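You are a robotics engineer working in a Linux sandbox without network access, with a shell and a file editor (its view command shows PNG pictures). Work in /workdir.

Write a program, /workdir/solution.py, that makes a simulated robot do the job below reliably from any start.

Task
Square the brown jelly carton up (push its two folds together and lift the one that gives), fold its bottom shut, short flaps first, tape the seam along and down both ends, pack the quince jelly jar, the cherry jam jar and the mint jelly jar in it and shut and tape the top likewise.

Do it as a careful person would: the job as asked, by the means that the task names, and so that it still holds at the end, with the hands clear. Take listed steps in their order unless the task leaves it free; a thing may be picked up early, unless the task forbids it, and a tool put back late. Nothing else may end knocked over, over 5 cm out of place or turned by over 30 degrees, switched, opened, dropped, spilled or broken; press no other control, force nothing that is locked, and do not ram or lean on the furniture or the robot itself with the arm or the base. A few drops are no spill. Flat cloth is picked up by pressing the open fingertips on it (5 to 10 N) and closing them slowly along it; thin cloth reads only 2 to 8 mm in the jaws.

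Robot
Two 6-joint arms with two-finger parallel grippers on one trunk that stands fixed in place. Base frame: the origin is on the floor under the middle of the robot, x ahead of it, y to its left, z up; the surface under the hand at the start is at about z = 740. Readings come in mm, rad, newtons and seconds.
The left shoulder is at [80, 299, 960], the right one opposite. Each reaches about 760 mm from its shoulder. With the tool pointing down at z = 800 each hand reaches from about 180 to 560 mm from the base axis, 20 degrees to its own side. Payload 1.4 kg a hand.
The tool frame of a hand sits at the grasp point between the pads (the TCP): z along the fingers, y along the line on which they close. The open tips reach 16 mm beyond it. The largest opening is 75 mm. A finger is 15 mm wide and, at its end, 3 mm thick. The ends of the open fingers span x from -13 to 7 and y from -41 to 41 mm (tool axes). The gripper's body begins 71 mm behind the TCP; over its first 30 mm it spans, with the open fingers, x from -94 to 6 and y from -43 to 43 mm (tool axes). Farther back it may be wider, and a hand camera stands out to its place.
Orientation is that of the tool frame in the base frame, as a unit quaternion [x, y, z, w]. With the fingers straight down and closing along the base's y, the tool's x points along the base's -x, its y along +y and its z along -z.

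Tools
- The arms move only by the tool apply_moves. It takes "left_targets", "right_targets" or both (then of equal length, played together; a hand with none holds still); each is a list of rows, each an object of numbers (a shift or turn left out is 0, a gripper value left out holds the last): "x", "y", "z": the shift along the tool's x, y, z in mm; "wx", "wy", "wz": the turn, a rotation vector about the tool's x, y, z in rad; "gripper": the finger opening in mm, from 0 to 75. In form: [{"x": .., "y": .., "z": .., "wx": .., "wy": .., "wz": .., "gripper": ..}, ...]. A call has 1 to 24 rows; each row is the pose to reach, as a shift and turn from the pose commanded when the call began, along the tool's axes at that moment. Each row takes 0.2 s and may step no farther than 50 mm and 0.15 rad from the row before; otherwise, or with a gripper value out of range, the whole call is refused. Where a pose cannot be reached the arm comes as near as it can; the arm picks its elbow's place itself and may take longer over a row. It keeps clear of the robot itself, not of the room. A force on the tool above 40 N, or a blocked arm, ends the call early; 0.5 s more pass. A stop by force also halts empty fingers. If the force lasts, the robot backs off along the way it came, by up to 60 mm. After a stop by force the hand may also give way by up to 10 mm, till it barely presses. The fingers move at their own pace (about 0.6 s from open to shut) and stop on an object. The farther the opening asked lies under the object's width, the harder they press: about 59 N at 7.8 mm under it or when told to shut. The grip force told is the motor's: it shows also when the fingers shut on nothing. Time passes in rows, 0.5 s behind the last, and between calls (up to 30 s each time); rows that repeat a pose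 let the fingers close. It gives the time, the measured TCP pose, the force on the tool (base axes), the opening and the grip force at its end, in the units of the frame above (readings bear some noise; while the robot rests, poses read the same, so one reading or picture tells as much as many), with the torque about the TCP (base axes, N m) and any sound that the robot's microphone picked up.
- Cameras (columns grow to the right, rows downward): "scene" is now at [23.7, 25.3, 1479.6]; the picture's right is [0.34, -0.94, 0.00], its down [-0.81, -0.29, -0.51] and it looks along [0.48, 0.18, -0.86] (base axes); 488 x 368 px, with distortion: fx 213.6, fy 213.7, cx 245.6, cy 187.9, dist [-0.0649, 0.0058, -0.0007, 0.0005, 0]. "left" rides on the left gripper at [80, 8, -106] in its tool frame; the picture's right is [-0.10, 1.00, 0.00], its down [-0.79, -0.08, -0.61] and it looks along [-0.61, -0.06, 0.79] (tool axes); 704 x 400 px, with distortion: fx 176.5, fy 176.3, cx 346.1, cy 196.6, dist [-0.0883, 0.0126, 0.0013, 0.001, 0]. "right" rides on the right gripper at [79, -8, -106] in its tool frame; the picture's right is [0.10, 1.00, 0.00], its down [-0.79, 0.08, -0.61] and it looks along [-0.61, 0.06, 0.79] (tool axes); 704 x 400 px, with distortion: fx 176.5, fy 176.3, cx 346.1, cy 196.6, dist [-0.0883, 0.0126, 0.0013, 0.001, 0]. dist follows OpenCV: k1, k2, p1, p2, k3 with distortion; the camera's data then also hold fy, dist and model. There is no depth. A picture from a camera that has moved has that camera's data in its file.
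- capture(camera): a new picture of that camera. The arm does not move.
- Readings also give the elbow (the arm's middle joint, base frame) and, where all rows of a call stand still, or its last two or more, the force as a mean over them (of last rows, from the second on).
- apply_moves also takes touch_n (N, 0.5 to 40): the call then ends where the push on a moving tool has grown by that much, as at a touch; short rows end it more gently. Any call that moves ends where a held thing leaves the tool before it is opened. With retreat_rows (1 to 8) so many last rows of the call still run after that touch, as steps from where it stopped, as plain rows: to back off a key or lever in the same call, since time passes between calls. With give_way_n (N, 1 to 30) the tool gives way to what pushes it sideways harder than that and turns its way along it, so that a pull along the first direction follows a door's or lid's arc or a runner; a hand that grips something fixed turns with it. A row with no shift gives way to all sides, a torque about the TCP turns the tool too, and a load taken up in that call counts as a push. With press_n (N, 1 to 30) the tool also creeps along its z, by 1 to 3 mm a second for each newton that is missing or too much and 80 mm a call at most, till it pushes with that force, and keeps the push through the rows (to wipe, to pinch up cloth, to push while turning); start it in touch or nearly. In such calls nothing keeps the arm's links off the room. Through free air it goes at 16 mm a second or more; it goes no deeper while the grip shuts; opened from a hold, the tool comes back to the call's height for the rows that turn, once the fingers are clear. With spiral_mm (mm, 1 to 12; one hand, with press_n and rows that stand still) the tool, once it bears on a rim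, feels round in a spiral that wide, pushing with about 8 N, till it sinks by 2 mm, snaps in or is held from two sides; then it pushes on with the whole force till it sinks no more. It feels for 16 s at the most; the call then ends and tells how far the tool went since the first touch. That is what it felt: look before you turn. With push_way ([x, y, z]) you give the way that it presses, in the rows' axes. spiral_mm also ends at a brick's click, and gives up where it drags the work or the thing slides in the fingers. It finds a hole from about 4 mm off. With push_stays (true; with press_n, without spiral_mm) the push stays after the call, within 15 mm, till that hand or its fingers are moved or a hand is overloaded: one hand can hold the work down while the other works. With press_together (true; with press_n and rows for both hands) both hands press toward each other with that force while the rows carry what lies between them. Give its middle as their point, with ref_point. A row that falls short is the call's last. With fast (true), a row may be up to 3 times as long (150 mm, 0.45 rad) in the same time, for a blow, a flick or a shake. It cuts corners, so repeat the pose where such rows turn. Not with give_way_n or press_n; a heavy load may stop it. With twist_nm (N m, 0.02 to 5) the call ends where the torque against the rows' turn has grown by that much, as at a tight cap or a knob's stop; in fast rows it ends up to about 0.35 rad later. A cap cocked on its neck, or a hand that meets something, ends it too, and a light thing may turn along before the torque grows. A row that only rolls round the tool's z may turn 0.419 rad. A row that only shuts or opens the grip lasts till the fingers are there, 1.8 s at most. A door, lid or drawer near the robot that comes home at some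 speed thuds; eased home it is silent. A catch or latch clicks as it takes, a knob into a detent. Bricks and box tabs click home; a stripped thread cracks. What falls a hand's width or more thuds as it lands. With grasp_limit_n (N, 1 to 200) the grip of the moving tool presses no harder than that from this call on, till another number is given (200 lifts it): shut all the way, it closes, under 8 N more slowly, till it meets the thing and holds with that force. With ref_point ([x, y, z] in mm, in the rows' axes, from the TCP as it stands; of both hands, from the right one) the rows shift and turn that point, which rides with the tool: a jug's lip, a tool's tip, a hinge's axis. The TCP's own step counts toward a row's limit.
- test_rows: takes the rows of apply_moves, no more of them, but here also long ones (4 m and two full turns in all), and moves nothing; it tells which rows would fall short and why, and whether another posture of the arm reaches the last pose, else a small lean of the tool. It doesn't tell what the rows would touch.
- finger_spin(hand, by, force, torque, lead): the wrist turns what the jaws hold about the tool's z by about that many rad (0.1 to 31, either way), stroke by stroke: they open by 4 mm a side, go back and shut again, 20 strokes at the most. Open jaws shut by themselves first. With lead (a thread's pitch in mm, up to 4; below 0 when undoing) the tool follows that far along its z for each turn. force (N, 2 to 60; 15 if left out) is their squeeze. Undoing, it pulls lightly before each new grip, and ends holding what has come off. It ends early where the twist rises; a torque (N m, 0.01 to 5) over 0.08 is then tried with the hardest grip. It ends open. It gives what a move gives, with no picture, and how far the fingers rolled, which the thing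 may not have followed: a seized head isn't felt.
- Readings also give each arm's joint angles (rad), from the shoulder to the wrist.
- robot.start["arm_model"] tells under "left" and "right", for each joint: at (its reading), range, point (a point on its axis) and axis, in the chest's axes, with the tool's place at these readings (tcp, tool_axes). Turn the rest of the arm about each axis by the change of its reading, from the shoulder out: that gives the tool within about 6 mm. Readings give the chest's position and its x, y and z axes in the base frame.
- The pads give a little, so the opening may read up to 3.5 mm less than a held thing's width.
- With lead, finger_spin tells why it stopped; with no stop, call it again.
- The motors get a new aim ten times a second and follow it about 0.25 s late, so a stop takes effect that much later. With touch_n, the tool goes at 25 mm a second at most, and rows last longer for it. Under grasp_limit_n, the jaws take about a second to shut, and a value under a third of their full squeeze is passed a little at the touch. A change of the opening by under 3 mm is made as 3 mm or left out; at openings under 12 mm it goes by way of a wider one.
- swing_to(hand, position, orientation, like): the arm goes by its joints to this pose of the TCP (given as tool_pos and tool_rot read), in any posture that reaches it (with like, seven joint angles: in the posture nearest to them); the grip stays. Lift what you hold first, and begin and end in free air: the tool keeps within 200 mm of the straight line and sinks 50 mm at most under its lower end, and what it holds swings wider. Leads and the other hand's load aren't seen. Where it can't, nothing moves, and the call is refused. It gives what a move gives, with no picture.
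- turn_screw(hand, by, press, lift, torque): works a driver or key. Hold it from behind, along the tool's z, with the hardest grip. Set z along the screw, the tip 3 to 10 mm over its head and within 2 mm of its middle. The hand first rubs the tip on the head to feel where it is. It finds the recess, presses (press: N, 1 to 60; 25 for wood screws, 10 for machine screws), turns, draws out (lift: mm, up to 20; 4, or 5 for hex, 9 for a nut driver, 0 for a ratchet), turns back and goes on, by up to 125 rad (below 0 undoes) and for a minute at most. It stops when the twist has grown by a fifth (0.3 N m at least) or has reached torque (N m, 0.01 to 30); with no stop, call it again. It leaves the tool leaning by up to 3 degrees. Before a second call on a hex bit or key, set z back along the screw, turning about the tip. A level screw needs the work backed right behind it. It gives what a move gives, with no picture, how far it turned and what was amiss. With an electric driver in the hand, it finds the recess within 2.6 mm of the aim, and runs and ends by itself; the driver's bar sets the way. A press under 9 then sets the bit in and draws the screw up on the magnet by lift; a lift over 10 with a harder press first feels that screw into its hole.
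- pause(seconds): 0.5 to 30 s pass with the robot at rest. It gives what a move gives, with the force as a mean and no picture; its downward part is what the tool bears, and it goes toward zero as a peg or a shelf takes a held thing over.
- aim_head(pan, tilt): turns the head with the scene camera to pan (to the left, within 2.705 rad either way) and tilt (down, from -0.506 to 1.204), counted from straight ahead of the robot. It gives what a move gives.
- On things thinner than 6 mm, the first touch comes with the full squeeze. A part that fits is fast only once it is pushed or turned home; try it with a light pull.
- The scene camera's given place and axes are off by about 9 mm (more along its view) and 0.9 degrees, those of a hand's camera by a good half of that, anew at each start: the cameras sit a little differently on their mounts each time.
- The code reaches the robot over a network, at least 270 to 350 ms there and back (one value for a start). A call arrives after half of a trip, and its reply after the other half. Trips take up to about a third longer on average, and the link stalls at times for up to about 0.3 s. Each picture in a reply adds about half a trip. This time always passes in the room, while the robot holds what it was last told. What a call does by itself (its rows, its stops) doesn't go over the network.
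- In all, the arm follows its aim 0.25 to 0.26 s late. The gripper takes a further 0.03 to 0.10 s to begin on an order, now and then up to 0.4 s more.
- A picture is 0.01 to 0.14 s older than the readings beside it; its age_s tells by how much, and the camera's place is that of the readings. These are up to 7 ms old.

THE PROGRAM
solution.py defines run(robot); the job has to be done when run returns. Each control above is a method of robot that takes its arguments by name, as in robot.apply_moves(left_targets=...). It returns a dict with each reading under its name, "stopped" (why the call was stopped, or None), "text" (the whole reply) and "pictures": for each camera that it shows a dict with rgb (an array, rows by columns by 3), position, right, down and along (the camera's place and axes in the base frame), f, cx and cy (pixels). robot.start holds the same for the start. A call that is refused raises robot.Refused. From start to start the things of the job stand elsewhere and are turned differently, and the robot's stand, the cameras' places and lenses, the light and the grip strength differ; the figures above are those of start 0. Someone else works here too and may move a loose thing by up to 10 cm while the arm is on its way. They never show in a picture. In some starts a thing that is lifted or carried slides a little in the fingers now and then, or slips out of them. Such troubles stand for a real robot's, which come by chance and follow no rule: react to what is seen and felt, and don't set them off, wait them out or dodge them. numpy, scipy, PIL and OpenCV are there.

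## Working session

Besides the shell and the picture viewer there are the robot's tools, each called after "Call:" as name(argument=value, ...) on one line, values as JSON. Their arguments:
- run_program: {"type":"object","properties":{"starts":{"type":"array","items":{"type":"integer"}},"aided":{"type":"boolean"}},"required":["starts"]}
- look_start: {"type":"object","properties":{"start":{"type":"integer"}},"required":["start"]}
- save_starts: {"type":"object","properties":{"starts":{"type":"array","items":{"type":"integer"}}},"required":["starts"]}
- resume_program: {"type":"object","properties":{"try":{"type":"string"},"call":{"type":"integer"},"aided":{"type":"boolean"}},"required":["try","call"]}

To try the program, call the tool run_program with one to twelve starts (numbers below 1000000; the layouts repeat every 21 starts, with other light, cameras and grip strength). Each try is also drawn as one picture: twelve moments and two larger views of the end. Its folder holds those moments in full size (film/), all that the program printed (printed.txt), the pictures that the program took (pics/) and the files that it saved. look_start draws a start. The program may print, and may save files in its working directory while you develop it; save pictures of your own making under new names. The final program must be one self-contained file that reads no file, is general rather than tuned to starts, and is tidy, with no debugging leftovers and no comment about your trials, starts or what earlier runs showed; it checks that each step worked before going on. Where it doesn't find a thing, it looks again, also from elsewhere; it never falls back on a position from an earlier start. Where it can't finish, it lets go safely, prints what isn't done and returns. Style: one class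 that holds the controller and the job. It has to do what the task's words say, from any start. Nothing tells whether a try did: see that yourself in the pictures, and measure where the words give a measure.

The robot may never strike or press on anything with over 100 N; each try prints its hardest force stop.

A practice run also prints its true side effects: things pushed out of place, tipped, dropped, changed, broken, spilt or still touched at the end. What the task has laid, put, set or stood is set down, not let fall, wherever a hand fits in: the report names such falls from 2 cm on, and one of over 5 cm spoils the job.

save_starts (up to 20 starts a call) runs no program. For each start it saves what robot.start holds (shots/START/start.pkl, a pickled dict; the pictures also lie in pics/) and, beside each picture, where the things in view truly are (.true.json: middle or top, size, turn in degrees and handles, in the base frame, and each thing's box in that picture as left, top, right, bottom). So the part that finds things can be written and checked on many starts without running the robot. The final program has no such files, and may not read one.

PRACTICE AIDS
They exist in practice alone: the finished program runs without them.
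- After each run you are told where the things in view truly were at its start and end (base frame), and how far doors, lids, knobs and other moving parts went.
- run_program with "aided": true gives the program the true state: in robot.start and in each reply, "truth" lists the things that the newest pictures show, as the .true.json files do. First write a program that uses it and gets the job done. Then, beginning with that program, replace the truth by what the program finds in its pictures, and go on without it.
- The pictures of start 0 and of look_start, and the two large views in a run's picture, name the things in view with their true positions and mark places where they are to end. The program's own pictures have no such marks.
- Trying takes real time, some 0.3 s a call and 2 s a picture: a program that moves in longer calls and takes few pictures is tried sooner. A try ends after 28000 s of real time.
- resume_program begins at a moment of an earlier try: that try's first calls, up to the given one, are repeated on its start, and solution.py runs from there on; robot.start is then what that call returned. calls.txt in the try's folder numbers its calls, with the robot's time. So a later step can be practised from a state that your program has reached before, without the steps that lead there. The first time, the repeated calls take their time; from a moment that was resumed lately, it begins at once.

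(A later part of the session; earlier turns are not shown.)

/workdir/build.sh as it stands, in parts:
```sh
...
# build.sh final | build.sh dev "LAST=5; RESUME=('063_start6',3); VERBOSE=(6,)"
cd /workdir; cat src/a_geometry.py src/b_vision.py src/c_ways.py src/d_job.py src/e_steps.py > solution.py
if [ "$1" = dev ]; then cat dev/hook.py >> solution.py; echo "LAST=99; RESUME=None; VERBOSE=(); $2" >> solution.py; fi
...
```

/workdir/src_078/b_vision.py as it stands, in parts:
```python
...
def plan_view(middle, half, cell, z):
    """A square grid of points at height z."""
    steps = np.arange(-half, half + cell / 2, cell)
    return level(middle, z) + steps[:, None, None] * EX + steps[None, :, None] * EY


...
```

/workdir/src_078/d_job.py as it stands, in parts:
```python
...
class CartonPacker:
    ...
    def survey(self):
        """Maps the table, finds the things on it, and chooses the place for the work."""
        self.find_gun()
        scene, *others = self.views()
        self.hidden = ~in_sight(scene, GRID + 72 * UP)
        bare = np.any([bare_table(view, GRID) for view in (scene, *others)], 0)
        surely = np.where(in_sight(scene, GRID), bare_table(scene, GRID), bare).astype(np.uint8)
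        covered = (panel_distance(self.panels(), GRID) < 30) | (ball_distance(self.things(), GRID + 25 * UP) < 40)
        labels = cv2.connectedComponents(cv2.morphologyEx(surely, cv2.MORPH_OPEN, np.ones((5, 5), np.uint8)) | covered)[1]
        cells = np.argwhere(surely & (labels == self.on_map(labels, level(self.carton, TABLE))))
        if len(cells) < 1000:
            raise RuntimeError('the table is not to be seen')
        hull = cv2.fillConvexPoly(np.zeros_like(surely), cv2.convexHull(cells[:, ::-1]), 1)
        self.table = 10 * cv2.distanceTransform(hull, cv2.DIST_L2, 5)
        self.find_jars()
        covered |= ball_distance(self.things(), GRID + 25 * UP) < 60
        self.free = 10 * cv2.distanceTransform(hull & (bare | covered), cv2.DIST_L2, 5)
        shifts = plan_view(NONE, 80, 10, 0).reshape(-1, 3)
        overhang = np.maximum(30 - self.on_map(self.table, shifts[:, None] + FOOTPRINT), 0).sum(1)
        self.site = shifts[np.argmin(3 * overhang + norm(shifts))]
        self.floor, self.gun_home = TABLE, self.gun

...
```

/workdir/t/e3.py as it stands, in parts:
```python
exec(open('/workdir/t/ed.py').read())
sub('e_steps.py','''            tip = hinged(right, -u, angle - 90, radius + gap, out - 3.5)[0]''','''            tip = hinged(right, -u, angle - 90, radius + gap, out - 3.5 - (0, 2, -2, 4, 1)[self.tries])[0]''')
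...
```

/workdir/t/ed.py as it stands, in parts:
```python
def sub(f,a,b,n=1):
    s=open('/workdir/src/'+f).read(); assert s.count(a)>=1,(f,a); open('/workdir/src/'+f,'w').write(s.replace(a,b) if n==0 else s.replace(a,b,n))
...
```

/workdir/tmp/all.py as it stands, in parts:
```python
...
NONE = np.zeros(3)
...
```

```bash
cd /workdir && cat > tmp/e.py <<'E'
exec(open('/workdir/t/ed.py').read())
sub('d_job.py',"plan_view(NONE, 80, 10, 0)","plan_view(NONE, 20, 10, 0)")
E
python3 tmp/e.py; grep -n "def plan_view" -A6 src/b_vision.py; cat dev/hook.py; cat t/sum.sh; ./build.sh dev "TRIES=4"
```

```text
58:def plan_view(middle, half, cell, z):
59-    """A square grid of points at height z."""
60-    steps = np.arange(-half, half + cell / 2, cell)
61-    return level(middle, z) + steps[:, None, None] * EX + steps[None, :, None] * EY
62-
63-
64-def colour_cast(view):


import pickle, glob, os, traceback, time, json
import sys, types
sys.modules['waymod'] = types.ModuleType('waymod'); sys.modules['waymod'].Way = Way; Way.__module__ = 'waymod'
np.set_printoptions(precision=1, suppress=True, linewidth=200)
START = int(os.getcwd().split('start')[-1].split('_')[0]) if 'start' in os.getcwd() else -1


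class Rec:
    def __init__(s, robot):
        s._r = robot; s.start = robot.start; s.Refused = robot.Refused; s._f = open('calls.pkl', 'wb'); s.n = 0; s.truth = robot.start.get('truth', [])
        s._dump('start', {}, robot.start)
    def _dump(s, name, kw, r):
        pickle.dump((name, kw, r), s._f); s._f.flush()
    def __getattr__(s, name):
        def f(**kw):
            try: r = getattr(s._r, name)(**kw)
            except s.Refused as e:
                LOG('REFUSED', name, str(e)[:300]); raise
            s.n += 1; s._dump(name, kw, r)
            if 'truth' in r: s.truth = r['truth']
            extra = [l for l in r['text'].split('\n') if not l.startswith(('left_', 'right_', 'chest', 'head', 'clock', 'stops so far')) and 'joints allow' not in l and l.strip() and l.replace('rip', '').strip(', ') != 'heard:']
            if name != 'capture' and (extra or r.get('stopped')): LOG('   !! #%d' % s.n, name, str(r.get('stopped'))[:200], [e[:220] for e in extra])
            return r
        return f


LOGF = None; SEEN = {}
def LOG(*a): print(*a, file=LOGF, flush=True)


def true_state(things, psi_hint=None):
    T = {t['name'].replace('brown jelly carton ', ''): t for t in things}
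    a = [T[k]['now'] if k != 'back wall' else 180 - T[k]['now'] for k in ('left wall', 'right wall', 'back wall') if k in T]
    deg = a[0] if a else 90; e = vec(cos(deg), 0, sin(deg)); mid = {'front': -75 * e, 'right': 110 * EX, 'back': 75 * e, 'left': -110 * EX}; A = []; B = []; fl = []
    for k, m in mid.items():
        h = 50.5 if k in ('front', 'back') else 46.75
        if k + ' wall' in T: A.append(m * 1.015); B.append(T[k + ' wall']['centre'])
        for e2, sg in (('bottom', -1), ('top', 1)):
            n = '%s %s flap' % (k, e2)
            if n in T: A.append(m + sg * h * EY); B.append(T[n]['pivot']); fl.append('%s%s=%d' % (k[0], e2[0], T[n]['now']))
    if 'brown jelly carton' in T: A.append(mid['front']); B.append(T['brown jelly carton']['centre'])
    if len(A) < 3: return None
    A = np.array(A); B = np.array(B, float); R = Rotation.align_vectors(B - B.mean(0), A - A.mean(0))[0].as_matrix(); o = B.mean(0) - R @ A.mean(0)
    psi = bearing(R[:, 0]) if abs(R[2, 0]) < .9 else bearing(R[:, 1]) - 90
    if psi_hint is not None: psi = psi_hint + wrap(psi - psi_hint, 180)
    return o, psi, deg, np.degrees(np.arccos(np.abs(R[2]).max())), ' '.join(f for f in fl if not f.endswith('=0'))


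def logging(f):
    def g(*a):
        r = f(*a); LOG('  ' + f.__name__, r); return r
    return g


taped, hub_shift = logging(taped), logging(hub_shift)


class Dev(CartonPacker):
    snapped = False
    verbose = False
    def tr(self):
        t = true_state(self.robot.truth, self.carton[2])
        return 'true %s %.1f open %.0f tilt %.0f %s' % t if t else ''
    def tthings(self):
        return ' '.join('%s%s%s' % (t['name'].split()[0][:4], np.array(t['centre']).astype(int), ('t%d' % t['tilt'] if t.get('tilt') else '') + ('y%d' % t['yaw'] if 'gun' in t['name'] else '')) for t in self.robot.truth if 'jar' in t['name'] or 'gun' in t['name'])
    def once(self, text, key, value):
        old = SEEN.get(key); SEEN[key] = value
        if old is None or len(old) != len(value) or len(value) and np.abs(old - value).max() > 3: LOG('  #%d' % self.robot.n, text)
    def measure(self, view):
        f = super().measure(view)
        self.once('measure %s %.2f %s %s | %s' % (view.name, f[0], f[1], f[2][:4], self.tr()), 'm', np.r_[f[2][:4], 25 * f[0]]); return f
    def pop_open(self):
        fit = self.fit
        def logged(*a):
            f = fit(*a); LOG('  fit %.2f' % f[0], f[2][:4]); return f
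        self.fit = logged
        try: super().pop_open()
        finally: del self.fit
    def count_as_packed(self, *a):
        r = super().count_as_packed(*a); LOG('  packed', r, self.packed, self.tthings()); return r
    def read_flaps(self, *a):
        f = super().read_flaps(*a); LOG('  flaps', f, self.tr()); return f
    def find_jars(self):
        super().find_jars(); self.once('jars ' + ' '.join('%s%s' % (k[:4], v[:2]) for k, v in self.jars.items()) + ' | ' + self.tthings(), 'j', np.ravel(list(self.jars.values())))
    def find_fallen_jar(self, views, missing):
        f = super().find_fallen_jar(views, missing)
        if f: LOG('  #%d fallen' % self.robot.n, len(views), missing, f.at, '%.0f' % bearing(f.axis), len(f.eyes), '|', self.tthings())
        return f
    def find_gun(self):
        super().find_gun(); self.once('gun %s %.0f %.0f | %s' % (self.gun[0].round(-0), bearing(self.gun[1][:, 0]), self.gun[1][2, 2], self.tthings().split('] ')[-1]), 'g', self.gun[0])
    def pick(self, hand, way, *a):
        LOG('  #%d pick' % self.robot.n, hand, way.p, 'z', way.R[:, 2].round(2).tolist(), '|', self.tthings())
        super().pick(hand, way, *a); LOG('    width', self.opening(hand))
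    def release(self, hand, way):
        LOG('  #%d release' % self.robot.n, hand, way.p, 'width', self.opening(hand)); super().release(hand, way)
    def route(self, hand, start, end, opening):
        t = time.process_time(); r = super().route(hand, start, end, opening)
        if len(r) > 2 or time.process_time() - t > 1: LOG('  route', hand, len(r), '%.1fs' % (time.process_time() - t), chain(hand, end)[0])
        return r
    def aim(self, hand, q, forces=()):
        m = np.minimum(q - LOWER, UPPER - q)
        if m.min() < self.worst[0]: self.worst = (m.min(), hand, m.argmin(), chain(hand, q)[0])
        return super().aim(hand, q, forces)
    def play(self, tracks, **o):
        if self.worst[0] < 0: LOG('  LIMIT %.2f' % self.worst[0], *self.worst[1:])
        self.worst = (9,)
        super().play(tracks, **o)
        if self.verbose: LOG('    #%d' % self.robot.n, *['%s %s lag %s' % (h[0], self.goal[h].p.round(), (self.felt(h) - self.goal[h].p - self.goal[h].R @ TIP).round()) for h in tracks], self.tr())
    def withdraw(self):
        try: super().withdraw()
        except Exception as e:
            LOG('WITHDRAW FAILED', e); raise
    def survey(self):
        super().survey(); LOG('  site', self.site)
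        cv2.imwrite('map.png', np.dstack([np.minimum(self.table, 255), np.minimum(self.free * 2, 255), 255 * (self.table > 0)]).astype(np.uint8)[::-1, ::-1])
    def work(self, first=0, last=99):
        self.worst = (9,); self.first = first; self.last = last; self.index = first - 1
        for words, *step in self.steps():
            trouble = self.attempt(*step)
            if trouble: print('Not done', words, trouble); break
    def steps(self):
        return super().steps()[self.first:self.last]
    def attempt(self, step, *a):
        self.index += 1
        pickle.dump(({k: v for k, v in self.__dict__.items() if k != 'robot'}, self.robot.n), open('state_%02d.pkl' % self.index, 'wb'))
        LOG('== %d %s call %d t=%.0f cpu=%.0f' % (self.index, CartonPacker.steps(self)[self.index][0], self.robot.n, self.reading['clock'], time.process_time()))
        self.verbose = self.index in VERBOSE
        return super().attempt(self.logged(step), *a)
    def logged(self, step):
        def f(*a):
            try: step(*a)
            except Exception as e:
                LOG('TROUBLE #%d' % self.robot.n, str(e)[:200], ['%s:%d' % (f.name, f.lineno) for f in traceback.extract_tb(sys.exc_info()[2])][1:]); raise
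        return f


def run(robot):
    global LOGF
    LOGF = open('log.txt', 'w')
    job = Dev(Rec(robot)) if not RESUME else Dev.__new__(Dev)
    first = 0
    if RESUME:
        job.robot = Rec(robot); first = RESUME[-1]
        state, job.robot.n = pickle.load(open(glob.glob('/workdir/runs/%s*start%d/state_%02d.pkl' % (RESUME[0], START, RESUME[1]))[0], 'rb'))
        job.casts = dict.fromkeys(('scene', *HANDS), 0.05); job.__dict__.update(state)
        for k in ('table', 'free', 'hidden'):
            a = getattr(job, k)
            if a is not None and a.shape == (161, 161): setattr(job, k, np.pad(a[30:150], ((0, 0), (20, 20)), 'edge'))
        if isinstance(job.packed, list): job.packed = {n: vec(*SLOTS[n][:2]) for n in job.packed}
    try:
        job.worst = (9,)
        if PRE: exec(PRE)
        job.work(first, LAST)
    except Exception:
        LOG(traceback.format_exc()); raise
    job.index += 1
    pickle.dump(({k: v for k, v in job.__dict__.items() if k != 'robot'}, job.robot.n), open('state_%02d.pkl' % job.index, 'wb'))
    LOG('== END call %d t=%.0f' % (job.robot.n, job.reading['clock']))


NOTE = LOG; PRE = ''
for d in runs/$1_start*; do echo "--- $d $(grep '== END' $d/log.txt)"; awk '/^== /{s=$2} /TROUBLE|LIMIT|WITHDRAW|REFUSED|Traceback|Error/{print s": "$0} /!!/ && !/snap/ && !/stopped in row/{print s": "$0}' $d/log.txt | cut -c1-${2:-170} | head -${3:-14}; echo "   $(grep -E 'taped|flaps \[|hub_shift' $d/log.txt | sed 's/ true .*//; s/  */ /g' | cut -c1-32 | tr -d '\n')"; done
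2220 solution.py
```

Call:
run_program(starts=[74,65,28,41,64,66,67,68,72,75,76,79], aided=true)

```text
start 74: the program ran to its end; ended at 486 s after 261 calls; force stops 0; side effects: none; picture: runs/079_start74/film.png
truly, at the start (base frame, mm): quince jelly jar middle [514.0, -2.0, 776.0], turned -115.0 degrees; brown jelly carton inside top [548.0, -180.0, 818.0], turned -152.0 degrees; cherry jam jar middle [689.0, -18.0, 776.0], turned 92.0 degrees; mint jelly jar middle [401.0, -95.0, 776.0], turned -78.0 degrees; brown jelly carton back bottom flap middle [395.0, -210.0, 751.0], turned to 0.0 degrees (shut 90.0, open 0.0); brown jelly carton back wall middle [436.0, -289.0, 751.0], turned to 178.0 degrees (shut 90.0, open 0.0); brown jelly carton back top flap middle [478.0, -368.0, 751.0], turned to 0.0 degrees (shut 90.0, open 0.0); brown jelly carton front bottom flap middle [528.0, -141.0, 742.0], turned to 0.0 degrees (shut 90.0, open 0.0); brown jelly carton left bottom flap middle [561.0, -128.0, 748.0], turned to 0.0 degrees (shut 90.0, open 0.0); brown jelly carton left wall middle [600.0, -203.0, 748.0], turned to 2.0 degrees (shut 90.0, open 0.0); blue tape gun middle [306.0, -527.0, 769.0], turned -35.0 degrees; brown jelly carton left top flap middle [640.0, -278.0, 748.0], turned to 0.0 degrees (shut 90.0, open 0.0)
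truly, at the end (base frame, mm): quince jelly jar middle [645.0, 309.0, 776.0], turned -78.0 degrees; brown jelly carton inside top [398.0, 35.0, 818.0], turned -91.0 degrees; cherry jam jar middle [352.0, -726.0, 776.0], turned -69.0 degrees; mint jelly jar middle [241.0, -366.0, 776.0], turned 168.0 degrees; blue tape gun middle [307.0, -525.0, 769.0], turned -35.0 degrees; brown jelly carton back bottom flap middle [352.0, -114.0, 751.0], turned to 0.0 degrees (shut 90.0, open 0.0); brown jelly carton left bottom flap middle [358.0, 71.0, 748.0], turned to 0.4 degrees (shut 90.0, open 0.0); brown jelly carton back wall middle [441.0, -115.0, 751.0], turned to 178.0 degrees (shut 90.0, open 0.0)
truly, parts that move: brown jelly carton back bottom flap turns from 90 (shut) to 0 (open) degrees: 0 at the start, 0 to 0 on the way, 0 at the end; brown jelly carton back wall turns from 90 (shut) to 0 (open) degrees: 178 at the start, 178 to 178 on the way, 178 at the end; brown jelly carton back top flap turns from 90 (shut) to 0 (open) degrees: 0 at the start, 0 to 0 on the way, 0 at the end; brown jelly carton front bottom flap turns from 90 (shut) to 0 (open) degrees: 0 at the start, 0 to 0.1 on the way, 0 at the end; brown jelly carton left bottom flap turns from 90 (shut) to 0 (open) degrees: 0 at the start, 0 to 0.4 on the way, 0.4 at the end; brown jelly carton left wall turns from 90 (shut) to 0 (open) degrees: 2 at the start, 2 to 2 on the way, 2 at the end; brown jelly carton left top flap turns from 90 (shut) to 0 (open) degrees: 0 at the start, 0 to 0 on the way, 0 at the end; brown jelly carton right bottom flap turns from 90 (shut) to 0 (open) degrees: -0 at the start, -0 to -0 on the way, -0 at the end
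Not done lay the tape gun ready something blocks the fingers

start 65: the program ran to its end; ended at 174 s after 90 calls; force stops 9, the hardest at 62 N; side effects: packing table is still touched; picture: runs/079_start65/film.png
truly, at the start (base frame, mm): quince jelly jar middle [328.0, 112.0, 776.0], turned 173.0 degrees; brown jelly carton inside top [431.0, 179.0, 818.0], turned -62.0 degrees; cherry jam jar middle [430.0, 440.0, 776.0], turned 23.0 degrees; mint jelly jar middle [641.0, -50.0, 776.0], turned -101.0 degrees; brown jelly carton left bottom flap middle [379.0, 192.0, 748.0], turned to 0.0 degrees (shut 90.0, open 0.0); brown jelly carton front bottom flap middle [392.0, 159.0, 742.0], turned to 0.0 degrees (shut 90.0, open 0.0); brown jelly carton left wall middle [455.0, 231.0, 748.0], turned to 2.0 degrees (shut 90.0, open 0.0); brown jelly carton back bottom flap middle [462.0, 26.0, 751.0], turned to 0.0 degrees (shut 90.0, open 0.0); brown jelly carton left top flap middle [530.0, 270.0, 748.0], turned to 0.0 degrees (shut 90.0, open 0.0); brown jelly carton back wall middle [540.0, 67.0, 751.0], turned to 178.0 degrees (shut 90.0, open 0.0); brown jelly carton back top flap middle [619.0, 108.0, 751.0], turned to 0.0 degrees (shut 90.0, open 0.0)
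truly, at the end (base frame, mm): quince jelly jar middle [328.0, 112.0, 776.0], turned 173.0 degrees; brown jelly carton inside top [431.0, 179.0, 818.0], turned -62.0 degrees; cherry jam jar middle [430.0, 440.0, 776.0], turned 23.0 degrees; mint jelly jar middle [641.0, -50.0, 776.0], turned -101.0 degrees; blue tape gun middle [805.0, -55.0, 769.0], turned 54.0 degrees; brown jelly carton back wall middle [540.0, 67.0, 751.0], turned to 178.0 degrees (shut 90.0, open 0.0); brown jelly carton back top flap middle [619.0, 108.0, 751.0], turned to 0.0 degrees (shut 90.0, open 0.0); brown jelly carton back bottom flap middle [462.0, 26.0, 751.0], turned to 0.0 degrees (shut 90.0, open 0.0); brown jelly carton left bottom flap middle [379.0, 192.0, 748.0], turned to 0.0 degrees (shut 90.0, open 0.0); brown jelly carton left wall middle [455.0, 231.0, 748.0], turned to 2.0 degrees (shut 90.0, open 0.0); brown jelly carton left top flap middle [530.0, 270.0, 748.0], turned to 0.0 degrees (shut 90.0, open 0.0); brown jelly carton front bottom flap middle [392.0, 159.0, 742.0], turned to 0.0 degrees (shut 90.0, open 0.0)
truly, parts that move: brown jelly carton left bottom flap turns from 90 (shut) to 0 (open) degrees: 0 at the start, 0 to 0 on the way, 0 at the end; brown jelly carton front bottom flap turns from 90 (shut) to 0 (open) degrees: 0 at the start, 0 to 0 on the way, 0 at the end; brown jelly carton left wall turns from 90 (shut) to 0 (open) degrees: 2 at the start, 2 to 2 on the way, 2 at the end; brown jelly carton back bottom flap turns from 90 (shut) to 0 (open) degrees: 0 at the start, 0 to 0 on the way, 0 at the end; brown jelly carton left top flap turns from 90 (shut) to 0 (open) degrees: 0 at the start, 0 to 0 on the way, 0 at the end; brown jelly carton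 back wall turns from 90 (shut) to 0 (open) degrees: 178 at the start, 178 to 178 on the way, 178 at the end; brown jelly carton back top flap turns from 90 (shut) to 0 (open) degrees: 0 at the start, 0 to 0 on the way, 0 at the end; brown jelly carton front top flap turns from 90 (shut) to 0 (open) degrees: 0 at the start, 0 to 0 on the way, 0 at the end
Not done find a place for the tape gun stopped in row 15 (right hand): the force on the tool passed its limit at 40 N (the readings are from after the stop); the commanded pose is now the measured one

start 28: the program ran to its end; ended at 686 s after 363 calls; force stops 0; side effects: none; picture: runs/079_start28/film.png
truly, at the start (base frame, mm): brown jelly carton middle [468.0, 25.0, 742.0], turned -58.0 degrees; quince jelly jar middle [488.0, 300.0, 776.0], turned 70.0 degrees; brown jelly carton inside top [430.0, 1.0, 818.0], turned -58.0 degrees; cherry jam jar middle [666.0, 246.0, 776.0], turned 106.0 degrees; mint jelly jar middle [383.0, -269.0, 776.0], turned 15.0 degrees; brown jelly carton left bottom flap middle [378.0, 10.0, 748.0], turned to 0.0 degrees (shut 90.0, open 0.0); brown jelly carton front bottom flap middle [393.0, -22.0, 742.0], turned to 0.0 degrees (shut 90.0, open 0.0); brown jelly carton left wall middle [450.0, 55.0, 748.0], turned to 2.0 degrees (shut 90.0, open 0.0); brown jelly carton back bottom flap middle [472.0, -149.0, 751.0], turned to 0.0 degrees (shut 90.0, open 0.0); brown jelly carton back wall middle [547.0, -103.0, 751.0], turned to 178.0 degrees (shut 90.0, open 0.0); brown jelly carton left top flap middle [522.0, 99.0, 748.0], turned to 0.0 degrees (shut 90.0, open 0.0); brown jelly carton front top flap middle [544.0, 71.0, 742.0], turned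 to 0.0 degrees (shut 90.0, open 0.0); brown jelly carton back top flap middle [623.0, -56.0, 751.0], turned to 0.0 degrees (shut 90.0, open 0.0)
truly, at the end (base frame, mm): brown jelly carton middle [384.0, -44.0, 866.0], turned -34.0 degrees; quince jelly jar middle [337.0, 552.0, 776.0], turned 34.0 degrees; brown jelly carton inside top [427.0, 19.0, 911.0], turned -34.0 degrees; cherry jam jar middle [666.0, 246.0, 776.0], turned 106.0 degrees; mint jelly jar middle [242.0, -552.0, 776.0], turned -65.0 degrees; brown jelly carton left wall middle [338.0, 80.0, 866.0], turned to 87.4 degrees (shut 90.0, open 0.0); brown jelly carton left bottom flap middle [368.0, 57.0, 911.0], turned to 93.6 degrees (shut 90.0, open 0.0); brown jelly carton left top flap middle [338.0, 80.0, 782.0], turned to 0.0 degrees (shut 90.0, open 0.0); brown jelly carton front bottom flap middle [402.0, -19.0, 940.0], turned to 53.3 degrees (shut 90.0, open 0.0); brown jelly carton back bottom flap middle [459.0, 54.0, 940.0], turned to 53.3 degrees (shut 90.0, open 0.0); brown jelly carton back wall middle [476.0, 79.0, 866.0], turned to 92.6 degrees (shut 90.0, open 0.0); blue tape gun middle [680.0, -307.0, 789.0], turned 134.0 degrees
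truly, parts that move: brown jelly carton left bottom flap turns from 90 (shut) to 0 (open) degrees: 0 at the start, 0 to 156.9 on the way, 93.6 at the end; brown jelly carton front bottom flap turns from 90 (shut) to 0 (open) degrees: 0 at the start, 0 to 90.4 on the way, 53.3 at the end; brown jelly carton left wall turns from 90 (shut) to 0 (open) degrees: 2 at the start, 2 to 135 on the way, 87.4 at the end; brown jelly carton back bottom flap turns from 90 (shut) to 0 (open) degrees: 0 at the start, 0 to 90.4 on the way, 53.3 at the end; brown jelly carton back wall turns from 90 (shut) to 0 (open) degrees: 178 at the start, 45 to 178 on the way, 92.6 at the end; brown jelly carton left top flap turns from 90 (shut) to 0 (open) degrees: 0 at the start, 0 to 0 on the way, 0 at the end; brown jelly carton front top flap turns from 90 (shut) to 0 (open) degrees: 0 at the start, -1.7 to 1.3 on the way, 1.2 at the end; brown jelly carton back top flap turns from 90 (shut) to 0 (open) degrees: 0 at the start, -0.2 to 3 on the way, 0.4 at the end
Not done shut and tape the bottom no hand reaches there

start 41: the program ran to its end; ended at 924 s after 464 calls; force stops 0; side effects: jelly carton back bottom is still touched; porch tape gun is still touched; picture: runs/079_start41/film.png
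truly, at the start (base frame, mm): quince jelly jar middle [413.0, 246.0, 776.0], turned 89.0 degrees; brown jelly carton inside top [442.0, 114.0, 818.0], turned -139.0 degrees; cherry jam jar middle [569.0, 252.0, 776.0], turned 93.0 degrees; mint jelly jar middle [303.0, -209.0, 776.0], turned 171.0 degrees; brown jelly carton back wall middle [359.0, -18.0, 751.0], turned to 178.0 degrees (shut 90.0, open 0.0); brown jelly carton back bottom flap middle [300.0, 48.0, 751.0], turned to 0.0 degrees (shut 90.0, open 0.0); brown jelly carton front bottom flap middle [413.0, 147.0, 742.0], turned to 0.0 degrees (shut 90.0, open 0.0); brown jelly carton left bottom flap middle [442.0, 167.0, 748.0], turned to 0.0 degrees (shut 90.0, open 0.0); brown jelly carton back top flap middle [417.0, -85.0, 751.0], turned to 0.0 degrees (shut 90.0, open 0.0); brown jelly carton left wall middle [498.0, 104.0, 748.0], turned to 2.0 degrees (shut 90.0, open 0.0); brown jelly carton left top flap middle [554.0, 40.0, 748.0], turned to 0.0 degrees (shut 90.0, open 0.0)
truly, at the end (base frame, mm): brown jelly carton middle [380.0, -26.0, 866.0], turned -37.0 degrees; quince jelly jar middle [335.0, 536.0, 776.0], turned 139.0 degrees; brown jelly carton inside top [426.0, 35.0, 911.0], turned -37.0 degrees; cherry jam jar middle [454.0, 511.0, 776.0], turned 126.0 degrees; brown jelly carton back bottom flap middle [455.0, 62.0, 917.0], turned to 90.4 degrees (shut 90.0, open 0.0); brown jelly carton back wall middle [478.0, 93.0, 866.0], turned to 92.6 degrees (shut 90.0, open 0.0); brown jelly carton left bottom flap middle [369.0, 76.0, 912.0], turned to 92.4 degrees (shut 90.0, open 0.0); blue tape gun middle [337.0, 90.0, 1072.0], turned -34.0 degrees; brown jelly carton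 front bottom flap middle [403.0, 4.0, 917.0], turned to 90.4 degrees (shut 90.0, open 0.0); brown jelly carton right bottom flap middle [489.0, -10.0, 912.0], turned to 92.2 degrees (shut 90.0, open 0.0); brown jelly carton left wall middle [340.0, 101.0, 866.0], turned to 87.4 degrees (shut 90.0, open 0.0); brown jelly carton right wall middle [518.0, -34.0, 866.0], turned to 87.4 degrees (shut 90.0, open 0.0); brown jelly carton left top flap middle [340.0, 101.0, 781.0], turned to 0.0 degrees (shut 90.0, open 0.0); brown jelly carton front top flap middle [381.0, -26.0, 778.0], turned to 1.0 degrees (shut 90.0, open 0.0); carton leaflet middle [832.0, -59.0, 873.0], turned -101.0 degrees
truly, parts that move: brown jelly carton back wall turns from 90 (shut) to 0 (open) degrees: 178 at the start, 45 to 178 on the way, 92.6 at the end; brown jelly carton back bottom flap turns from 90 (shut) to 0 (open) degrees: 0 at the start, 0 to 90.4 on the way, 90.4 at the end; brown jelly carton front bottom flap turns from 90 (shut) to 0 (open) degrees: 0 at the start, 0 to 90.4 on the way, 90.4 at the end; brown jelly carton left bottom flap turns from 90 (shut) to 0 (open) degrees: 0 at the start, 0 to 155.5 on the way, 92.4 at the end; brown jelly carton back top flap turns from 90 (shut) to 0 (open) degrees: 0 at the start, -0.3 to 4.5 on the way, 1.3 at the end; brown jelly carton left wall turns from 90 (shut) to 0 (open) degrees: 2 at the start, 2 to 135 on the way, 87.4 at the end; brown jelly carton left top flap turns from 90 (shut) to 0 (open) degrees: 0 at the start, 0 to 0 on the way, 0 at the end; brown jelly carton front top flap turns from 90 (shut) to 0 (open) degrees: 0 at the start, -2.6 to 1.8 on the way, 1 at the end
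Not done shut and tape the bottom a pose was out of reach

start 64: the program ran to its end; ended at 1255 s after 625 calls; force stops 0; side effects: none; picture: runs/079_start64/film.png
truly, at the start (base frame, mm): brown jelly carton middle [520.0, -138.0, 742.0], turned -90.0 degrees; quince jelly jar middle [481.0, 163.0, 776.0], turned 170.0 degrees; brown jelly carton inside top [476.0, -138.0, 818.0], turned -90.0 degrees; cherry jam jar middle [571.0, 134.0, 776.0], turned -19.0 degrees; mint jelly jar middle [349.0, -183.0, 776.0], turned -81.0 degrees; brown jelly carton back bottom flap middle [432.0, -288.0, 751.0], turned to 0.0 degrees (shut 90.0, open 0.0); brown jelly carton front bottom flap middle [431.0, -138.0, 742.0], turned to 0.0 degrees (shut 90.0, open 0.0); brown jelly carton left bottom flap middle [435.0, -103.0, 748.0], turned to 0.0 degrees (shut 90.0, open 0.0); brown jelly carton back wall middle [521.0, -287.0, 751.0], turned to 178.0 degrees (shut 90.0, open 0.0); brown jelly carton left wall middle [520.0, -102.0, 748.0], turned to 2.0 degrees (shut 90.0, open 0.0); brown jelly carton back top flap middle [610.0, -287.0, 751.0], turned to 0.0 degrees (shut 90.0, open 0.0); brown jelly carton left top flap middle [605.0, -102.0, 748.0], turned to 0.0 degrees (shut 90.0, open 0.0)
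truly, at the end (base frame, mm): brown jelly carton middle [410.0, -58.0, 792.0], turned 147.0 degrees; brown jelly carton right wall middle [355.0, 68.0, 792.0], turned to 87.5 degrees (shut 90.0, open 0.0); blue tape gun middle [592.0, -552.0, 769.0], turned 7.0 degrees; brown jelly carton right top flap middle [387.0, 49.0, 839.0], turned to 90.0 degrees (shut 90.0, open 0.0)
truly, parts that move: brown jelly carton back bottom flap turns from 90 (shut) to 0 (open) degrees: 0 at the start, 0 to 90.4 on the way, 90 at the end; brown jelly carton front bottom flap turns from 90 (shut) to 0 (open) degrees: 0 at the start, 0 to 90.3 on the way, 90 at the end; brown jelly carton left bottom flap turns from 90 (shut) to 0 (open) degrees: 0 at the start, 0 to 152.7 on the way, 89.7 at the end; brown jelly carton back wall turns from 90 (shut) to 0 (open) degrees: 178 at the start, 45 to 178 on the way, 92.5 at the end; brown jelly carton left wall turns from 90 (shut) to 0 (open) degrees: 2 at the start, 2 to 135 on the way, 87.5 at the end; brown jelly carton back top flap turns from 90 (shut) to 0 (open) degrees: 0 at the start, -1 to 90.3 on the way, 90.3 at the end; brown jelly carton left top flap turns from 90 (shut) to 0 (open) degrees: 0 at the start, 0 to 159.6 on the way, 95.4 at the end; brown jelly carton front top flap turns from 90 (shut) to 0 (open) degrees: 0 at the start, -2.6 to 90.4 on the way, 90.3 at the end

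start 66: the program ran to its end; ended at 1312 s after 643 calls; force stops 0; side effects: none; picture: runs/079_start66/film.png
truly, at the start (base frame, mm): quince jelly jar middle [329.0, -117.0, 776.0], turned -61.0 degrees; brown jelly carton inside top [461.0, -137.0, 818.0], turned -83.0 degrees; cherry jam jar middle [556.0, 61.0, 776.0], turned -54.0 degrees; mint jelly jar middle [435.0, -468.0, 776.0], turned -85.0 degrees; brown jelly carton back bottom flap middle [436.0, -292.0, 751.0], turned to 0.0 degrees (shut 90.0, open 0.0); brown jelly carton left bottom flap middle [416.0, -108.0, 748.0], turned to 0.0 degrees (shut 90.0, open 0.0); brown jelly carton front bottom flap middle [417.0, -143.0, 742.0], turned to 0.0 degrees (shut 90.0, open 0.0); brown jelly carton back wall middle [524.0, -280.0, 751.0], turned to 178.0 degrees (shut 90.0, open 0.0); brown jelly carton left wall middle [501.0, -97.0, 748.0], turned to 2.0 degrees (shut 90.0, open 0.0); brown jelly carton back top flap middle [612.0, -269.0, 751.0], turned to 0.0 degrees (shut 90.0, open 0.0); brown jelly carton left top flap middle [585.0, -86.0, 748.0], turned to 0.0 degrees (shut 90.0, open 0.0); brown jelly carton front top flap middle [593.0, -120.0, 742.0], turned to 0.0 degrees (shut 90.0, open 0.0)
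truly, at the end (base frame, mm): brown jelly carton middle [411.0, -51.0, 792.0], turned 148.0 degrees; blue tape gun middle [536.0, -612.0, 769.0], turned 10.0 degrees; brown jelly carton right wall middle [354.0, 75.0, 792.0], turned to 87.5 degrees (shut 90.0, open 0.0); brown jelly carton right top flap middle [388.0, 56.0, 839.0], turned to 90.0 degrees (shut 90.0, open 0.0)
truly, parts that move: brown jelly carton back bottom flap turns from 90 (shut) to 0 (open) degrees: 0 at the start, 0 to 90.4 on the way, 90 at the end; brown jelly carton left bottom flap turns from 90 (shut) to 0 (open) degrees: 0 at the start, 0 to 154.3 on the way, 89.7 at the end; brown jelly carton front bottom flap turns from 90 (shut) to 0 (open) degrees: 0 at the start, 0 to 90.4 on the way, 90 at the end; brown jelly carton back wall turns from 90 (shut) to 0 (open) degrees: 178 at the start, 45 to 178 on the way, 92.5 at the end; brown jelly carton left wall turns from 90 (shut) to 0 (open) degrees: 2 at the start, 2 to 135 on the way, 87.5 at the end; brown jelly carton back top flap turns from 90 (shut) to 0 (open) degrees: 0 at the start, -1.1 to 90.3 on the way, 90.3 at the end; brown jelly carton left top flap turns from 90 (shut) to 0 (open) degrees: 0 at the start, 0 to 159.2 on the way, 95.2 at the end; brown jelly carton front top flap turns from 90 (shut) to 0 (open) degrees: 0 at the start, -3.9 to 90.4 on the way, 90.2 at the end

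start 67: the program ran to its end; ended at 1149 s after 551 calls; force stops 0; side effects: none; picture: runs/079_start67/film.png
truly, at the start (base frame, mm): quince jelly jar middle [346.0, 211.0, 776.0], turned 163.0 degrees; brown jelly carton inside top [494.0, 168.0, 818.0], turned -124.0 degrees; cherry jam jar middle [486.0, 344.0, 776.0], turned 60.0 degrees; mint jelly jar middle [514.0, -170.0, 776.0], turned -66.0 degrees; brown jelly carton back bottom flap middle [373.0, 69.0, 751.0], turned to 0.0 degrees (shut 90.0, open 0.0); brown jelly carton front bottom flap middle [457.0, 193.0, 742.0], turned to 0.0 degrees (shut 90.0, open 0.0); brown jelly carton left bottom flap middle [480.0, 219.0, 748.0], turned to 0.0 degrees (shut 90.0, open 0.0); brown jelly carton back wall middle [446.0, 19.0, 751.0], turned to 178.0 degrees (shut 90.0, open 0.0); brown jelly carton left wall middle [550.0, 172.0, 748.0], turned to 2.0 degrees (shut 90.0, open 0.0); brown jelly carton back top flap middle [520.0, -31.0, 751.0], turned to 0.0 degrees (shut 90.0, open 0.0); brown jelly carton left top flap middle [621.0, 124.0, 748.0], turned to 0.0 degrees (shut 90.0, open 0.0)
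truly, at the end (base frame, mm): brown jelly carton middle [410.0, -64.0, 792.0], turned 147.0 degrees; brown jelly carton right wall middle [355.0, 63.0, 792.0], turned to 87.4 degrees (shut 90.0, open 0.0); blue tape gun middle [588.0, -309.0, 769.0], turned 9.0 degrees; brown jelly carton right top flap middle [388.0, 43.0, 839.0], turned to 90.0 degrees (shut 90.0, open 0.0)
truly, parts that move: brown jelly carton back bottom flap turns from 90 (shut) to 0 (open) degrees: 0 at the start, 0 to 90.4 on the way, 90 at the end; brown jelly carton front bottom flap turns from 90 (shut) to 0 (open) degrees: 0 at the start, 0 to 90.4 on the way, 90 at the end; brown jelly carton left bottom flap turns from 90 (shut) to 0 (open) degrees: 0 at the start, 0 to 154.7 on the way, 89.7 at the end; brown jelly carton back wall turns from 90 (shut) to 0 (open) degrees: 178 at the start, 45 to 178 on the way, 92.6 at the end; brown jelly carton left wall turns from 90 (shut) to 0 (open) degrees: 2 at the start, 2 to 135 on the way, 87.4 at the end; brown jelly carton back top flap turns from 90 (shut) to 0 (open) degrees: 0 at the start, -1 to 90.3 on the way, 90.3 at the end; brown jelly carton left top flap turns from 90 (shut) to 0 (open) degrees: 0 at the start, 0 to 159.3 on the way, 95.2 at the end; brown jelly carton front top flap turns from 90 (shut) to 0 (open) degrees: 0 at the start, -3.5 to 90.4 on the way, 90.3 at the end

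start 68: the program ran to its end; ended at 992 s after 497 calls; force stops 0; side effects: none; picture: runs/079_start68/film.png
truly, at the start (base frame, mm): quince jelly jar middle [434.0, 376.0, 776.0], turned 106.0 degrees; brown jelly carton inside top [440.0, 136.0, 818.0], turned -110.0 degrees; cherry jam jar middle [568.0, 309.0, 776.0], turned 116.0 degrees; mint jelly jar middle [321.0, -145.0, 776.0], turned 28.0 degrees; brown jelly carton back bottom flap middle [346.0, 11.0, 751.0], turned to 0.0 degrees (shut 90.0, open 0.0); brown jelly carton right bottom flap middle [337.0, -23.0, 744.0], turned to -0.0 degrees (shut 90.0, open 0.0); brown jelly carton back wall middle [429.0, -20.0, 751.0], turned to 178.0 degrees (shut 90.0, open 0.0); brown jelly carton front bottom flap middle [398.0, 152.0, 742.0], turned to 0.0 degrees (shut 90.0, open 0.0); brown jelly carton left bottom flap middle [414.0, 183.0, 748.0], turned to 0.0 degrees (shut 90.0, open 0.0); brown jelly carton back top flap middle [512.0, -51.0, 751.0], turned to 0.0 degrees (shut 90.0, open 0.0); brown jelly carton left wall middle [494.0, 154.0, 748.0], turned to 2.0 degrees (shut 90.0, open 0.0); brown jelly carton left top flap middle [573.0, 124.0, 748.0], turned to 0.0 degrees (shut 90.0, open 0.0)
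truly, at the end (base frame, mm): brown jelly carton middle [356.0, -74.0, 792.0], turned 180.0 degrees; quince jelly jar middle [285.0, 24.0, 783.0], turned 156.0 degrees; brown jelly carton inside top [356.0, 3.0, 748.0], turned 180.0 degrees; cherry jam jar middle [544.0, 570.0, 767.0], turned -93.0 degrees; mint jelly jar middle [262.0, -524.0, 776.0], turned -51.0 degrees; brown jelly carton back top flap middle [350.0, 81.0, 881.0], turned to -1.0 degrees (shut 90.0, open 0.0); brown jelly carton front top flap middle [356.0, -73.0, 881.0], turned to 0.8 degrees (shut 90.0, open 0.0); blue tape gun middle [604.0, -448.0, 769.0], turned 44.0 degrees; brown jelly carton back wall middle [350.0, 80.0, 792.0], turned to 92.6 degrees (shut 90.0, open 0.0); brown jelly carton right top flap middle [242.0, 3.0, 877.0], turned to 1.3 degrees (shut 90.0, open 0.0)
truly, parts that move: brown jelly carton back bottom flap turns from 90 (shut) to 0 (open) degrees: 0 at the start, 0 to 90.4 on the way, 90.2 at the end; brown jelly carton right bottom flap turns from 90 (shut) to 0 (open) degrees: -0 at the start, -0 to 154.6 on the way, 90 at the end; brown jelly carton back wall turns from 90 (shut) to 0 (open) degrees: 178 at the start, 45 to 178 on the way, 92.6 at the end; brown jelly carton front bottom flap turns from 90 (shut) to 0 (open) degrees: 0 at the start, 0 to 90.4 on the way, 90.3 at the end; brown jelly carton left bottom flap turns from 90 (shut) to 0 (open) degrees: 0 at the start, 0 to 157.7 on the way, 91.2 at the end; brown jelly carton back top flap turns from 90 (shut) to 0 (open) degrees: 0 at the start, -1 to 2 on the way, -1 at the end; brown jelly carton left wall turns from 90 (shut) to 0 (open) degrees: 2 at the start, 2 to 135 on the way, 87.4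 at the end; brown jelly carton left top flap turns from 90 (shut) to 0 (open) degrees: 0 at the start, 0 to 0 on the way, 0 at the end
Not done pack the cherry jar the grip missed

start 72: the program ran to its end; ended at 685 s after 360 calls; force stops 0; side effects: none; picture: runs/079_start72/film.png
truly, at the start (base frame, mm): quince jelly jar middle [501.0, 48.0, 776.0], turned 147.0 degrees; brown jelly carton inside top [521.0, -200.0, 818.0], turned -127.0 degrees; cherry jam jar middle [308.0, -180.0, 776.0], turned -93.0 degrees; mint jelly jar middle [299.0, -549.0, 776.0], turned -31.0 degrees; brown jelly carton right bottom flap middle [377.0, -323.0, 744.0], turned to -0.0 degrees (shut 90.0, open 0.0); brown jelly carton back bottom flap middle [395.0, -293.0, 751.0], turned to 0.0 degrees (shut 90.0, open 0.0); brown jelly carton back wall middle [465.0, -347.0, 751.0], turned to 178.0 degrees (shut 90.0, open 0.0); brown jelly carton back top flap middle [536.0, -400.0, 751.0], turned to 0.0 degrees (shut 90.0, open 0.0); brown jelly carton front bottom flap middle [486.0, -173.0, 742.0], turned to 0.0 degrees (shut 90.0, open 0.0); brown jelly carton left bottom flap middle [510.0, -148.0, 748.0], turned to 0.0 degrees (shut 90.0, open 0.0); brown jelly carton left wall middle [578.0, -199.0, 748.0], turned to 2.0 degrees (shut 90.0, open 0.0); brown jelly carton left top flap middle [645.0, -251.0, 748.0], turned to 0.0 degrees (shut 90.0, open 0.0)
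truly, at the end (base frame, mm): brown jelly carton middle [395.0, -55.0, 866.0], turned -36.0 degrees; quince jelly jar middle [626.0, 314.0, 776.0], turned 119.0 degrees; brown jelly carton inside top [440.0, 7.0, 911.0], turned -36.0 degrees; cherry jam jar middle [248.0, -445.0, 776.0], turned 161.0 degrees; mint jelly jar middle [299.0, -549.0, 776.0], turned -31.0 degrees; blue tape gun middle [540.0, -567.0, 769.0], turned 48.0 degrees; brown jelly carton left wall middle [353.0, 71.0, 866.0], turned to 87.4 degrees (shut 90.0, open 0.0); brown jelly carton left bottom flap middle [382.0, 48.0, 911.0], turned to 94.0 degrees (shut 90.0, open 0.0); brown jelly carton left top flap middle [353.0, 71.0, 782.0], turned to 0.0 degrees (shut 90.0, open 0.0); brown jelly carton back bottom flap middle [473.0, 41.0, 940.0], turned to 53.3 degrees (shut 90.0, open 0.0); brown jelly carton front bottom flap middle [413.0, -30.0, 940.0], turned to 53.3 degrees (shut 90.0, open 0.0); brown jelly carton back wall middle [491.0, 66.0, 866.0], turned to 92.6 degrees (shut 90.0, open 0.0)
truly, parts that move: brown jelly carton right bottom flap turns from 90 (shut) to 0 (open) degrees: -0 at the start, -0 to 156.6 on the way, 93.5 at the end; brown jelly carton back bottom flap turns from 90 (shut) to 0 (open) degrees: 0 at the start, 0 to 90.4 on the way, 53.3 at the end; brown jelly carton back wall turns from 90 (shut) to 0 (open) degrees: 178 at the start, 45 to 178 on the way, 92.6 at the end; brown jelly carton back top flap turns from 90 (shut) to 0 (open) degrees: 0 at the start, -0.3 to 1.2 on the way, 1.2 at the end; brown jelly carton front bottom flap turns from 90 (shut) to 0 (open) degrees: 0 at the start, 0 to 90.4 on the way, 53.3 at the end; brown jelly carton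 left bottom flap turns from 90 (shut) to 0 (open) degrees: 0 at the start, 0 to 157.4 on the way, 94 at the end; brown jelly carton left wall turns from 90 (shut) to 0 (open) degrees: 2 at the start, 2 to 135 on the way, 87.4 at the end; brown jelly carton left top flap turns from 90 (shut) to 0 (open) degrees: 0 at the start, 0 to 0 on the way, 0 at the end
Not done shut and tape the bottom no hand reaches there

start 75: the program ran to its end; ended at 1211 s after 602 calls; force stops 0; side effects: none; picture: runs/079_start75/film.png
truly, at the start (base frame, mm): quince jelly jar middle [760.0, 237.0, 776.0], turned -120.0 degrees; brown jelly carton inside top [537.0, 10.0, 818.0], turned 163.0 degrees; cherry jam jar middle [544.0, 261.0, 776.0], turned -121.0 degrees; mint jelly jar middle [490.0, -302.0, 776.0], turned 164.0 degrees; brown jelly carton back top flap middle [355.0, -74.0, 751.0], turned to 0.0 degrees (shut 90.0, open 0.0); brown jelly carton back wall middle [380.0, 11.0, 751.0], turned to 178.0 degrees (shut 90.0, open 0.0); brown jelly carton right wall middle [347.0, 22.0, 744.0], turned to 2.0 degrees (shut 90.0, open 0.0); brown jelly carton front top flap middle [498.0, -117.0, 742.0], turned to 0.0 degrees (shut 90.0, open 0.0); brown jelly carton back bottom flap middle [406.0, 96.0, 751.0], turned to 0.0 degrees (shut 90.0, open 0.0); brown jelly carton right bottom flap middle [372.0, 103.0, 744.0], turned to -0.0 degrees (shut 90.0, open 0.0); brown jelly carton left top flap middle [533.0, -124.0, 748.0], turned to 0.0 degrees (shut 90.0, open 0.0); brown jelly carton left wall middle [557.0, -43.0, 748.0], turned to 2.0 degrees (shut 90.0, open 0.0); brown jelly carton front bottom flap middle [550.0, 53.0, 742.0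], turned to 0.0 degrees (shut 90.0, open 0.0); brown jelly carton left bottom flap middle [582.0, 39.0, 748.0], turned to 0.0 degrees (shut 90.0, open 0.0)
truly, at the end (base frame, mm): brown jelly carton middle [415.0, -65.0, 792.0], turned 146.0 degrees; blue tape gun middle [588.0, -476.0, 769.0], turned 45.0 degrees; brown jelly carton right wall middle [362.0, 63.0, 792.0], turned to 87.4 degrees (shut 90.0, open 0.0); brown jelly carton right top flap middle [395.0, 43.0, 839.0], turned to 90.0 degrees (shut 90.0, open 0.0)
truly, parts that move: brown jelly carton back top flap turns from 90 (shut) to 0 (open) degrees: 0 at the start, -0.9 to 90.3 on the way, 90.3 at the end; brown jelly carton back wall turns from 90 (shut) to 0 (open) degrees: 178 at the start, 45 to 178 on the way, 92.6 at the end; brown jelly carton right wall turns from 90 (shut) to 0 (open) degrees: 2 at the start, 2 to 135 on the way, 87.4 at the end; brown jelly carton front top flap turns from 90 (shut) to 0 (open) degrees: 0 at the start, -2.7 to 90.4 on the way, 90.3 at the end; brown jelly carton back bottom flap turns from 90 (shut) to 0 (open) degrees: 0 at the start, 0 to 90.4 on the way, 90 at the end; brown jelly carton right bottom flap turns from 90 (shut) to 0 (open) degrees: -0 at the start, -0 to 155.4 on the way, 89.7 at the end; brown jelly carton left top flap turns from 90 (shut) to 0 (open) degrees: 0 at the start, 0 to 159.1 on the way, 95.1 at the end; brown jelly carton left wall turns from 90 (shut) to 0 (open) degrees: 2 at the start, 2 to 135 on the way, 87.4 at the end
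Not done put the tape gun back no hand reaches there

start 76: the program ran to its end; ended at 1238 s after 613 calls; force stops 0; side effects: none; picture: runs/079_start76/film.png
truly, at the start (base frame, mm): quince jelly jar middle [332.0, 233.0, 776.0], turned 123.0 degrees; brown jelly carton inside top [474.0, 192.0, 818.0], turned -126.0 degrees; cherry jam jar middle [479.0, 371.0, 776.0], turned 115.0 degrees; mint jelly jar middle [362.0, -189.0, 776.0], turned -76.0 degrees; brown jelly carton back bottom flap middle [350.0, 97.0, 751.0], turned to 0.0 degrees (shut 90.0, open 0.0); brown jelly carton back wall middle [421.0, 44.0, 751.0], turned to 178.0 degrees (shut 90.0, open 0.0); brown jelly carton front bottom flap middle [438.0, 218.0, 742.0], turned to 0.0 degrees (shut 90.0, open 0.0); brown jelly carton left bottom flap middle [462.0, 244.0, 748.0], turned to 0.0 degrees (shut 90.0, open 0.0); brown jelly carton back top flap middle [493.0, -8.0, 751.0], turned to 0.0 degrees (shut 90.0, open 0.0); brown jelly carton left wall middle [531.0, 194.0, 748.0], turned to 2.0 degrees (shut 90.0, open 0.0); brown jelly carton left top flap middle [599.0, 143.0, 748.0], turned to 0.0 degrees (shut 90.0, open 0.0)
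truly, at the end (base frame, mm): brown jelly carton middle [403.0, -67.0, 792.0], turned 145.0 degrees; brown jelly carton right wall middle [353.0, 62.0, 792.0], turned to 87.4 degrees (shut 90.0, open 0.0); brown jelly carton right top flap middle [385.0, 41.0, 839.0], turned to 90.0 degrees (shut 90.0, open 0.0); blue tape gun middle [587.0, -306.0, 769.0], turned 11.0 degrees
truly, parts that move: brown jelly carton back bottom flap turns from 90 (shut) to 0 (open) degrees: 0 at the start, 0 to 90.4 on the way, 90 at the end; brown jelly carton back wall turns from 90 (shut) to 0 (open) degrees: 178 at the start, 45 to 178 on the way, 92.6 at the end; brown jelly carton front bottom flap turns from 90 (shut) to 0 (open) degrees: 0 at the start, 0 to 90.4 on the way, 90 at the end; brown jelly carton left bottom flap turns from 90 (shut) to 0 (open) degrees: 0 at the start, 0 to 156.5 on the way, 90.2 at the end; brown jelly carton back top flap turns from 90 (shut) to 0 (open) degrees: 0 at the start, -1.1 to 90.3 on the way, 90.3 at the end; brown jelly carton left wall turns from 90 (shut) to 0 (open) degrees: 2 at the start, 2 to 135 on the way, 87.4 at the end; brown jelly carton left top flap turns from 90 (shut) to 0 (open) degrees: 0 at the start, 0 to 159.4 on the way, 95.2 at the end; brown jelly carton right bottom flap turns from 90 (shut) to 0 (open) degrees: -0 at the start, -0 to 154.3 on the way, 89.7 at the end

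start 79: the program ran to its end; ended at 1213 s after 562 calls; force stops 0; side effects: none; picture: runs/079_start79/film.png
truly, at the start (base frame, mm): quince jelly jar middle [440.0, 344.0, 776.0], turned -19.0 degrees; brown jelly carton inside top [531.0, 155.0, 818.0], turned 179.0 degrees; cherry jam jar middle [648.0, 319.0, 776.0], turned -87.0 degrees; mint jelly jar middle [526.0, -114.0, 776.0], turned 62.0 degrees; brown jelly carton back bottom flap middle [381.0, 201.0, 751.0], turned to 0.0 degrees (shut 90.0, open 0.0); brown jelly carton back wall middle [380.0, 112.0, 751.0], turned to 178.0 degrees (shut 90.0, open 0.0); brown jelly carton back top flap middle [379.0, 24.0, 751.0], turned to 0.0 degrees (shut 90.0, open 0.0); brown jelly carton front bottom flap middle [531.0, 199.0, 742.0], turned to 0.0 degrees (shut 90.0, open 0.0); brown jelly carton left bottom flap middle [566.0, 195.0, 748.0], turned to 0.0 degrees (shut 90.0, open 0.0); brown jelly carton left wall middle [565.0, 110.0, 748.0], turned to 2.0 degrees (shut 90.0, open 0.0); brown jelly carton front top flap middle [529.0, 22.0, 742.0], turned to 0.0 degrees (shut 90.0, open 0.0); brown jelly carton left top flap middle [564.0, 25.0, 748.0], turned to 0.0 degrees (shut 90.0, open 0.0)
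truly, at the end (base frame, mm): brown jelly carton middle [438.0, -61.0, 792.0], turned 147.0 degrees; brown jelly carton right wall middle [383.0, 66.0, 792.0], turned to 87.4 degrees (shut 90.0, open 0.0); brown jelly carton right top flap middle [416.0, 46.0, 839.0], turned to 90.0 degrees (shut 90.0, open 0.0)
truly, parts that move: brown jelly carton back bottom flap turns from 90 (shut) to 0 (open) degrees: 0 at the start, 0 to 90.4 on the way, 90 at the end; brown jelly carton back wall turns from 90 (shut) to 0 (open) degrees: 178 at the start, 45 to 178 on the way, 92.6 at the end; brown jelly carton back top flap turns from 90 (shut) to 0 (open) degrees: 0 at the start, -1.1 to 90.3 on the way, 90.3 at the end; brown jelly carton front bottom flap turns from 90 (shut) to 0 (open) degrees: 0 at the start, 0 to 90.4 on the way, 90 at the end; brown jelly carton left bottom flap turns from 90 (shut) to 0 (open) degrees: 0 at the start, 0 to 156.6 on the way, 90.2 at the end; brown jelly carton left wall turns from 90 (shut) to 0 (open) degrees: 2 at the start, 2 to 135 on the way, 87.4 at the end; brown jelly carton front top flap turns from 90 (shut) to 0 (open) degrees: 0 at the start, -4.2 to 90.4 on the way, 90.2 at the end; brown jelly carton left top flap turns from 90 (shut) to 0 (open) degrees: 0 at the start, 0 to 159.8 on the way, 95.6 at the end
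```

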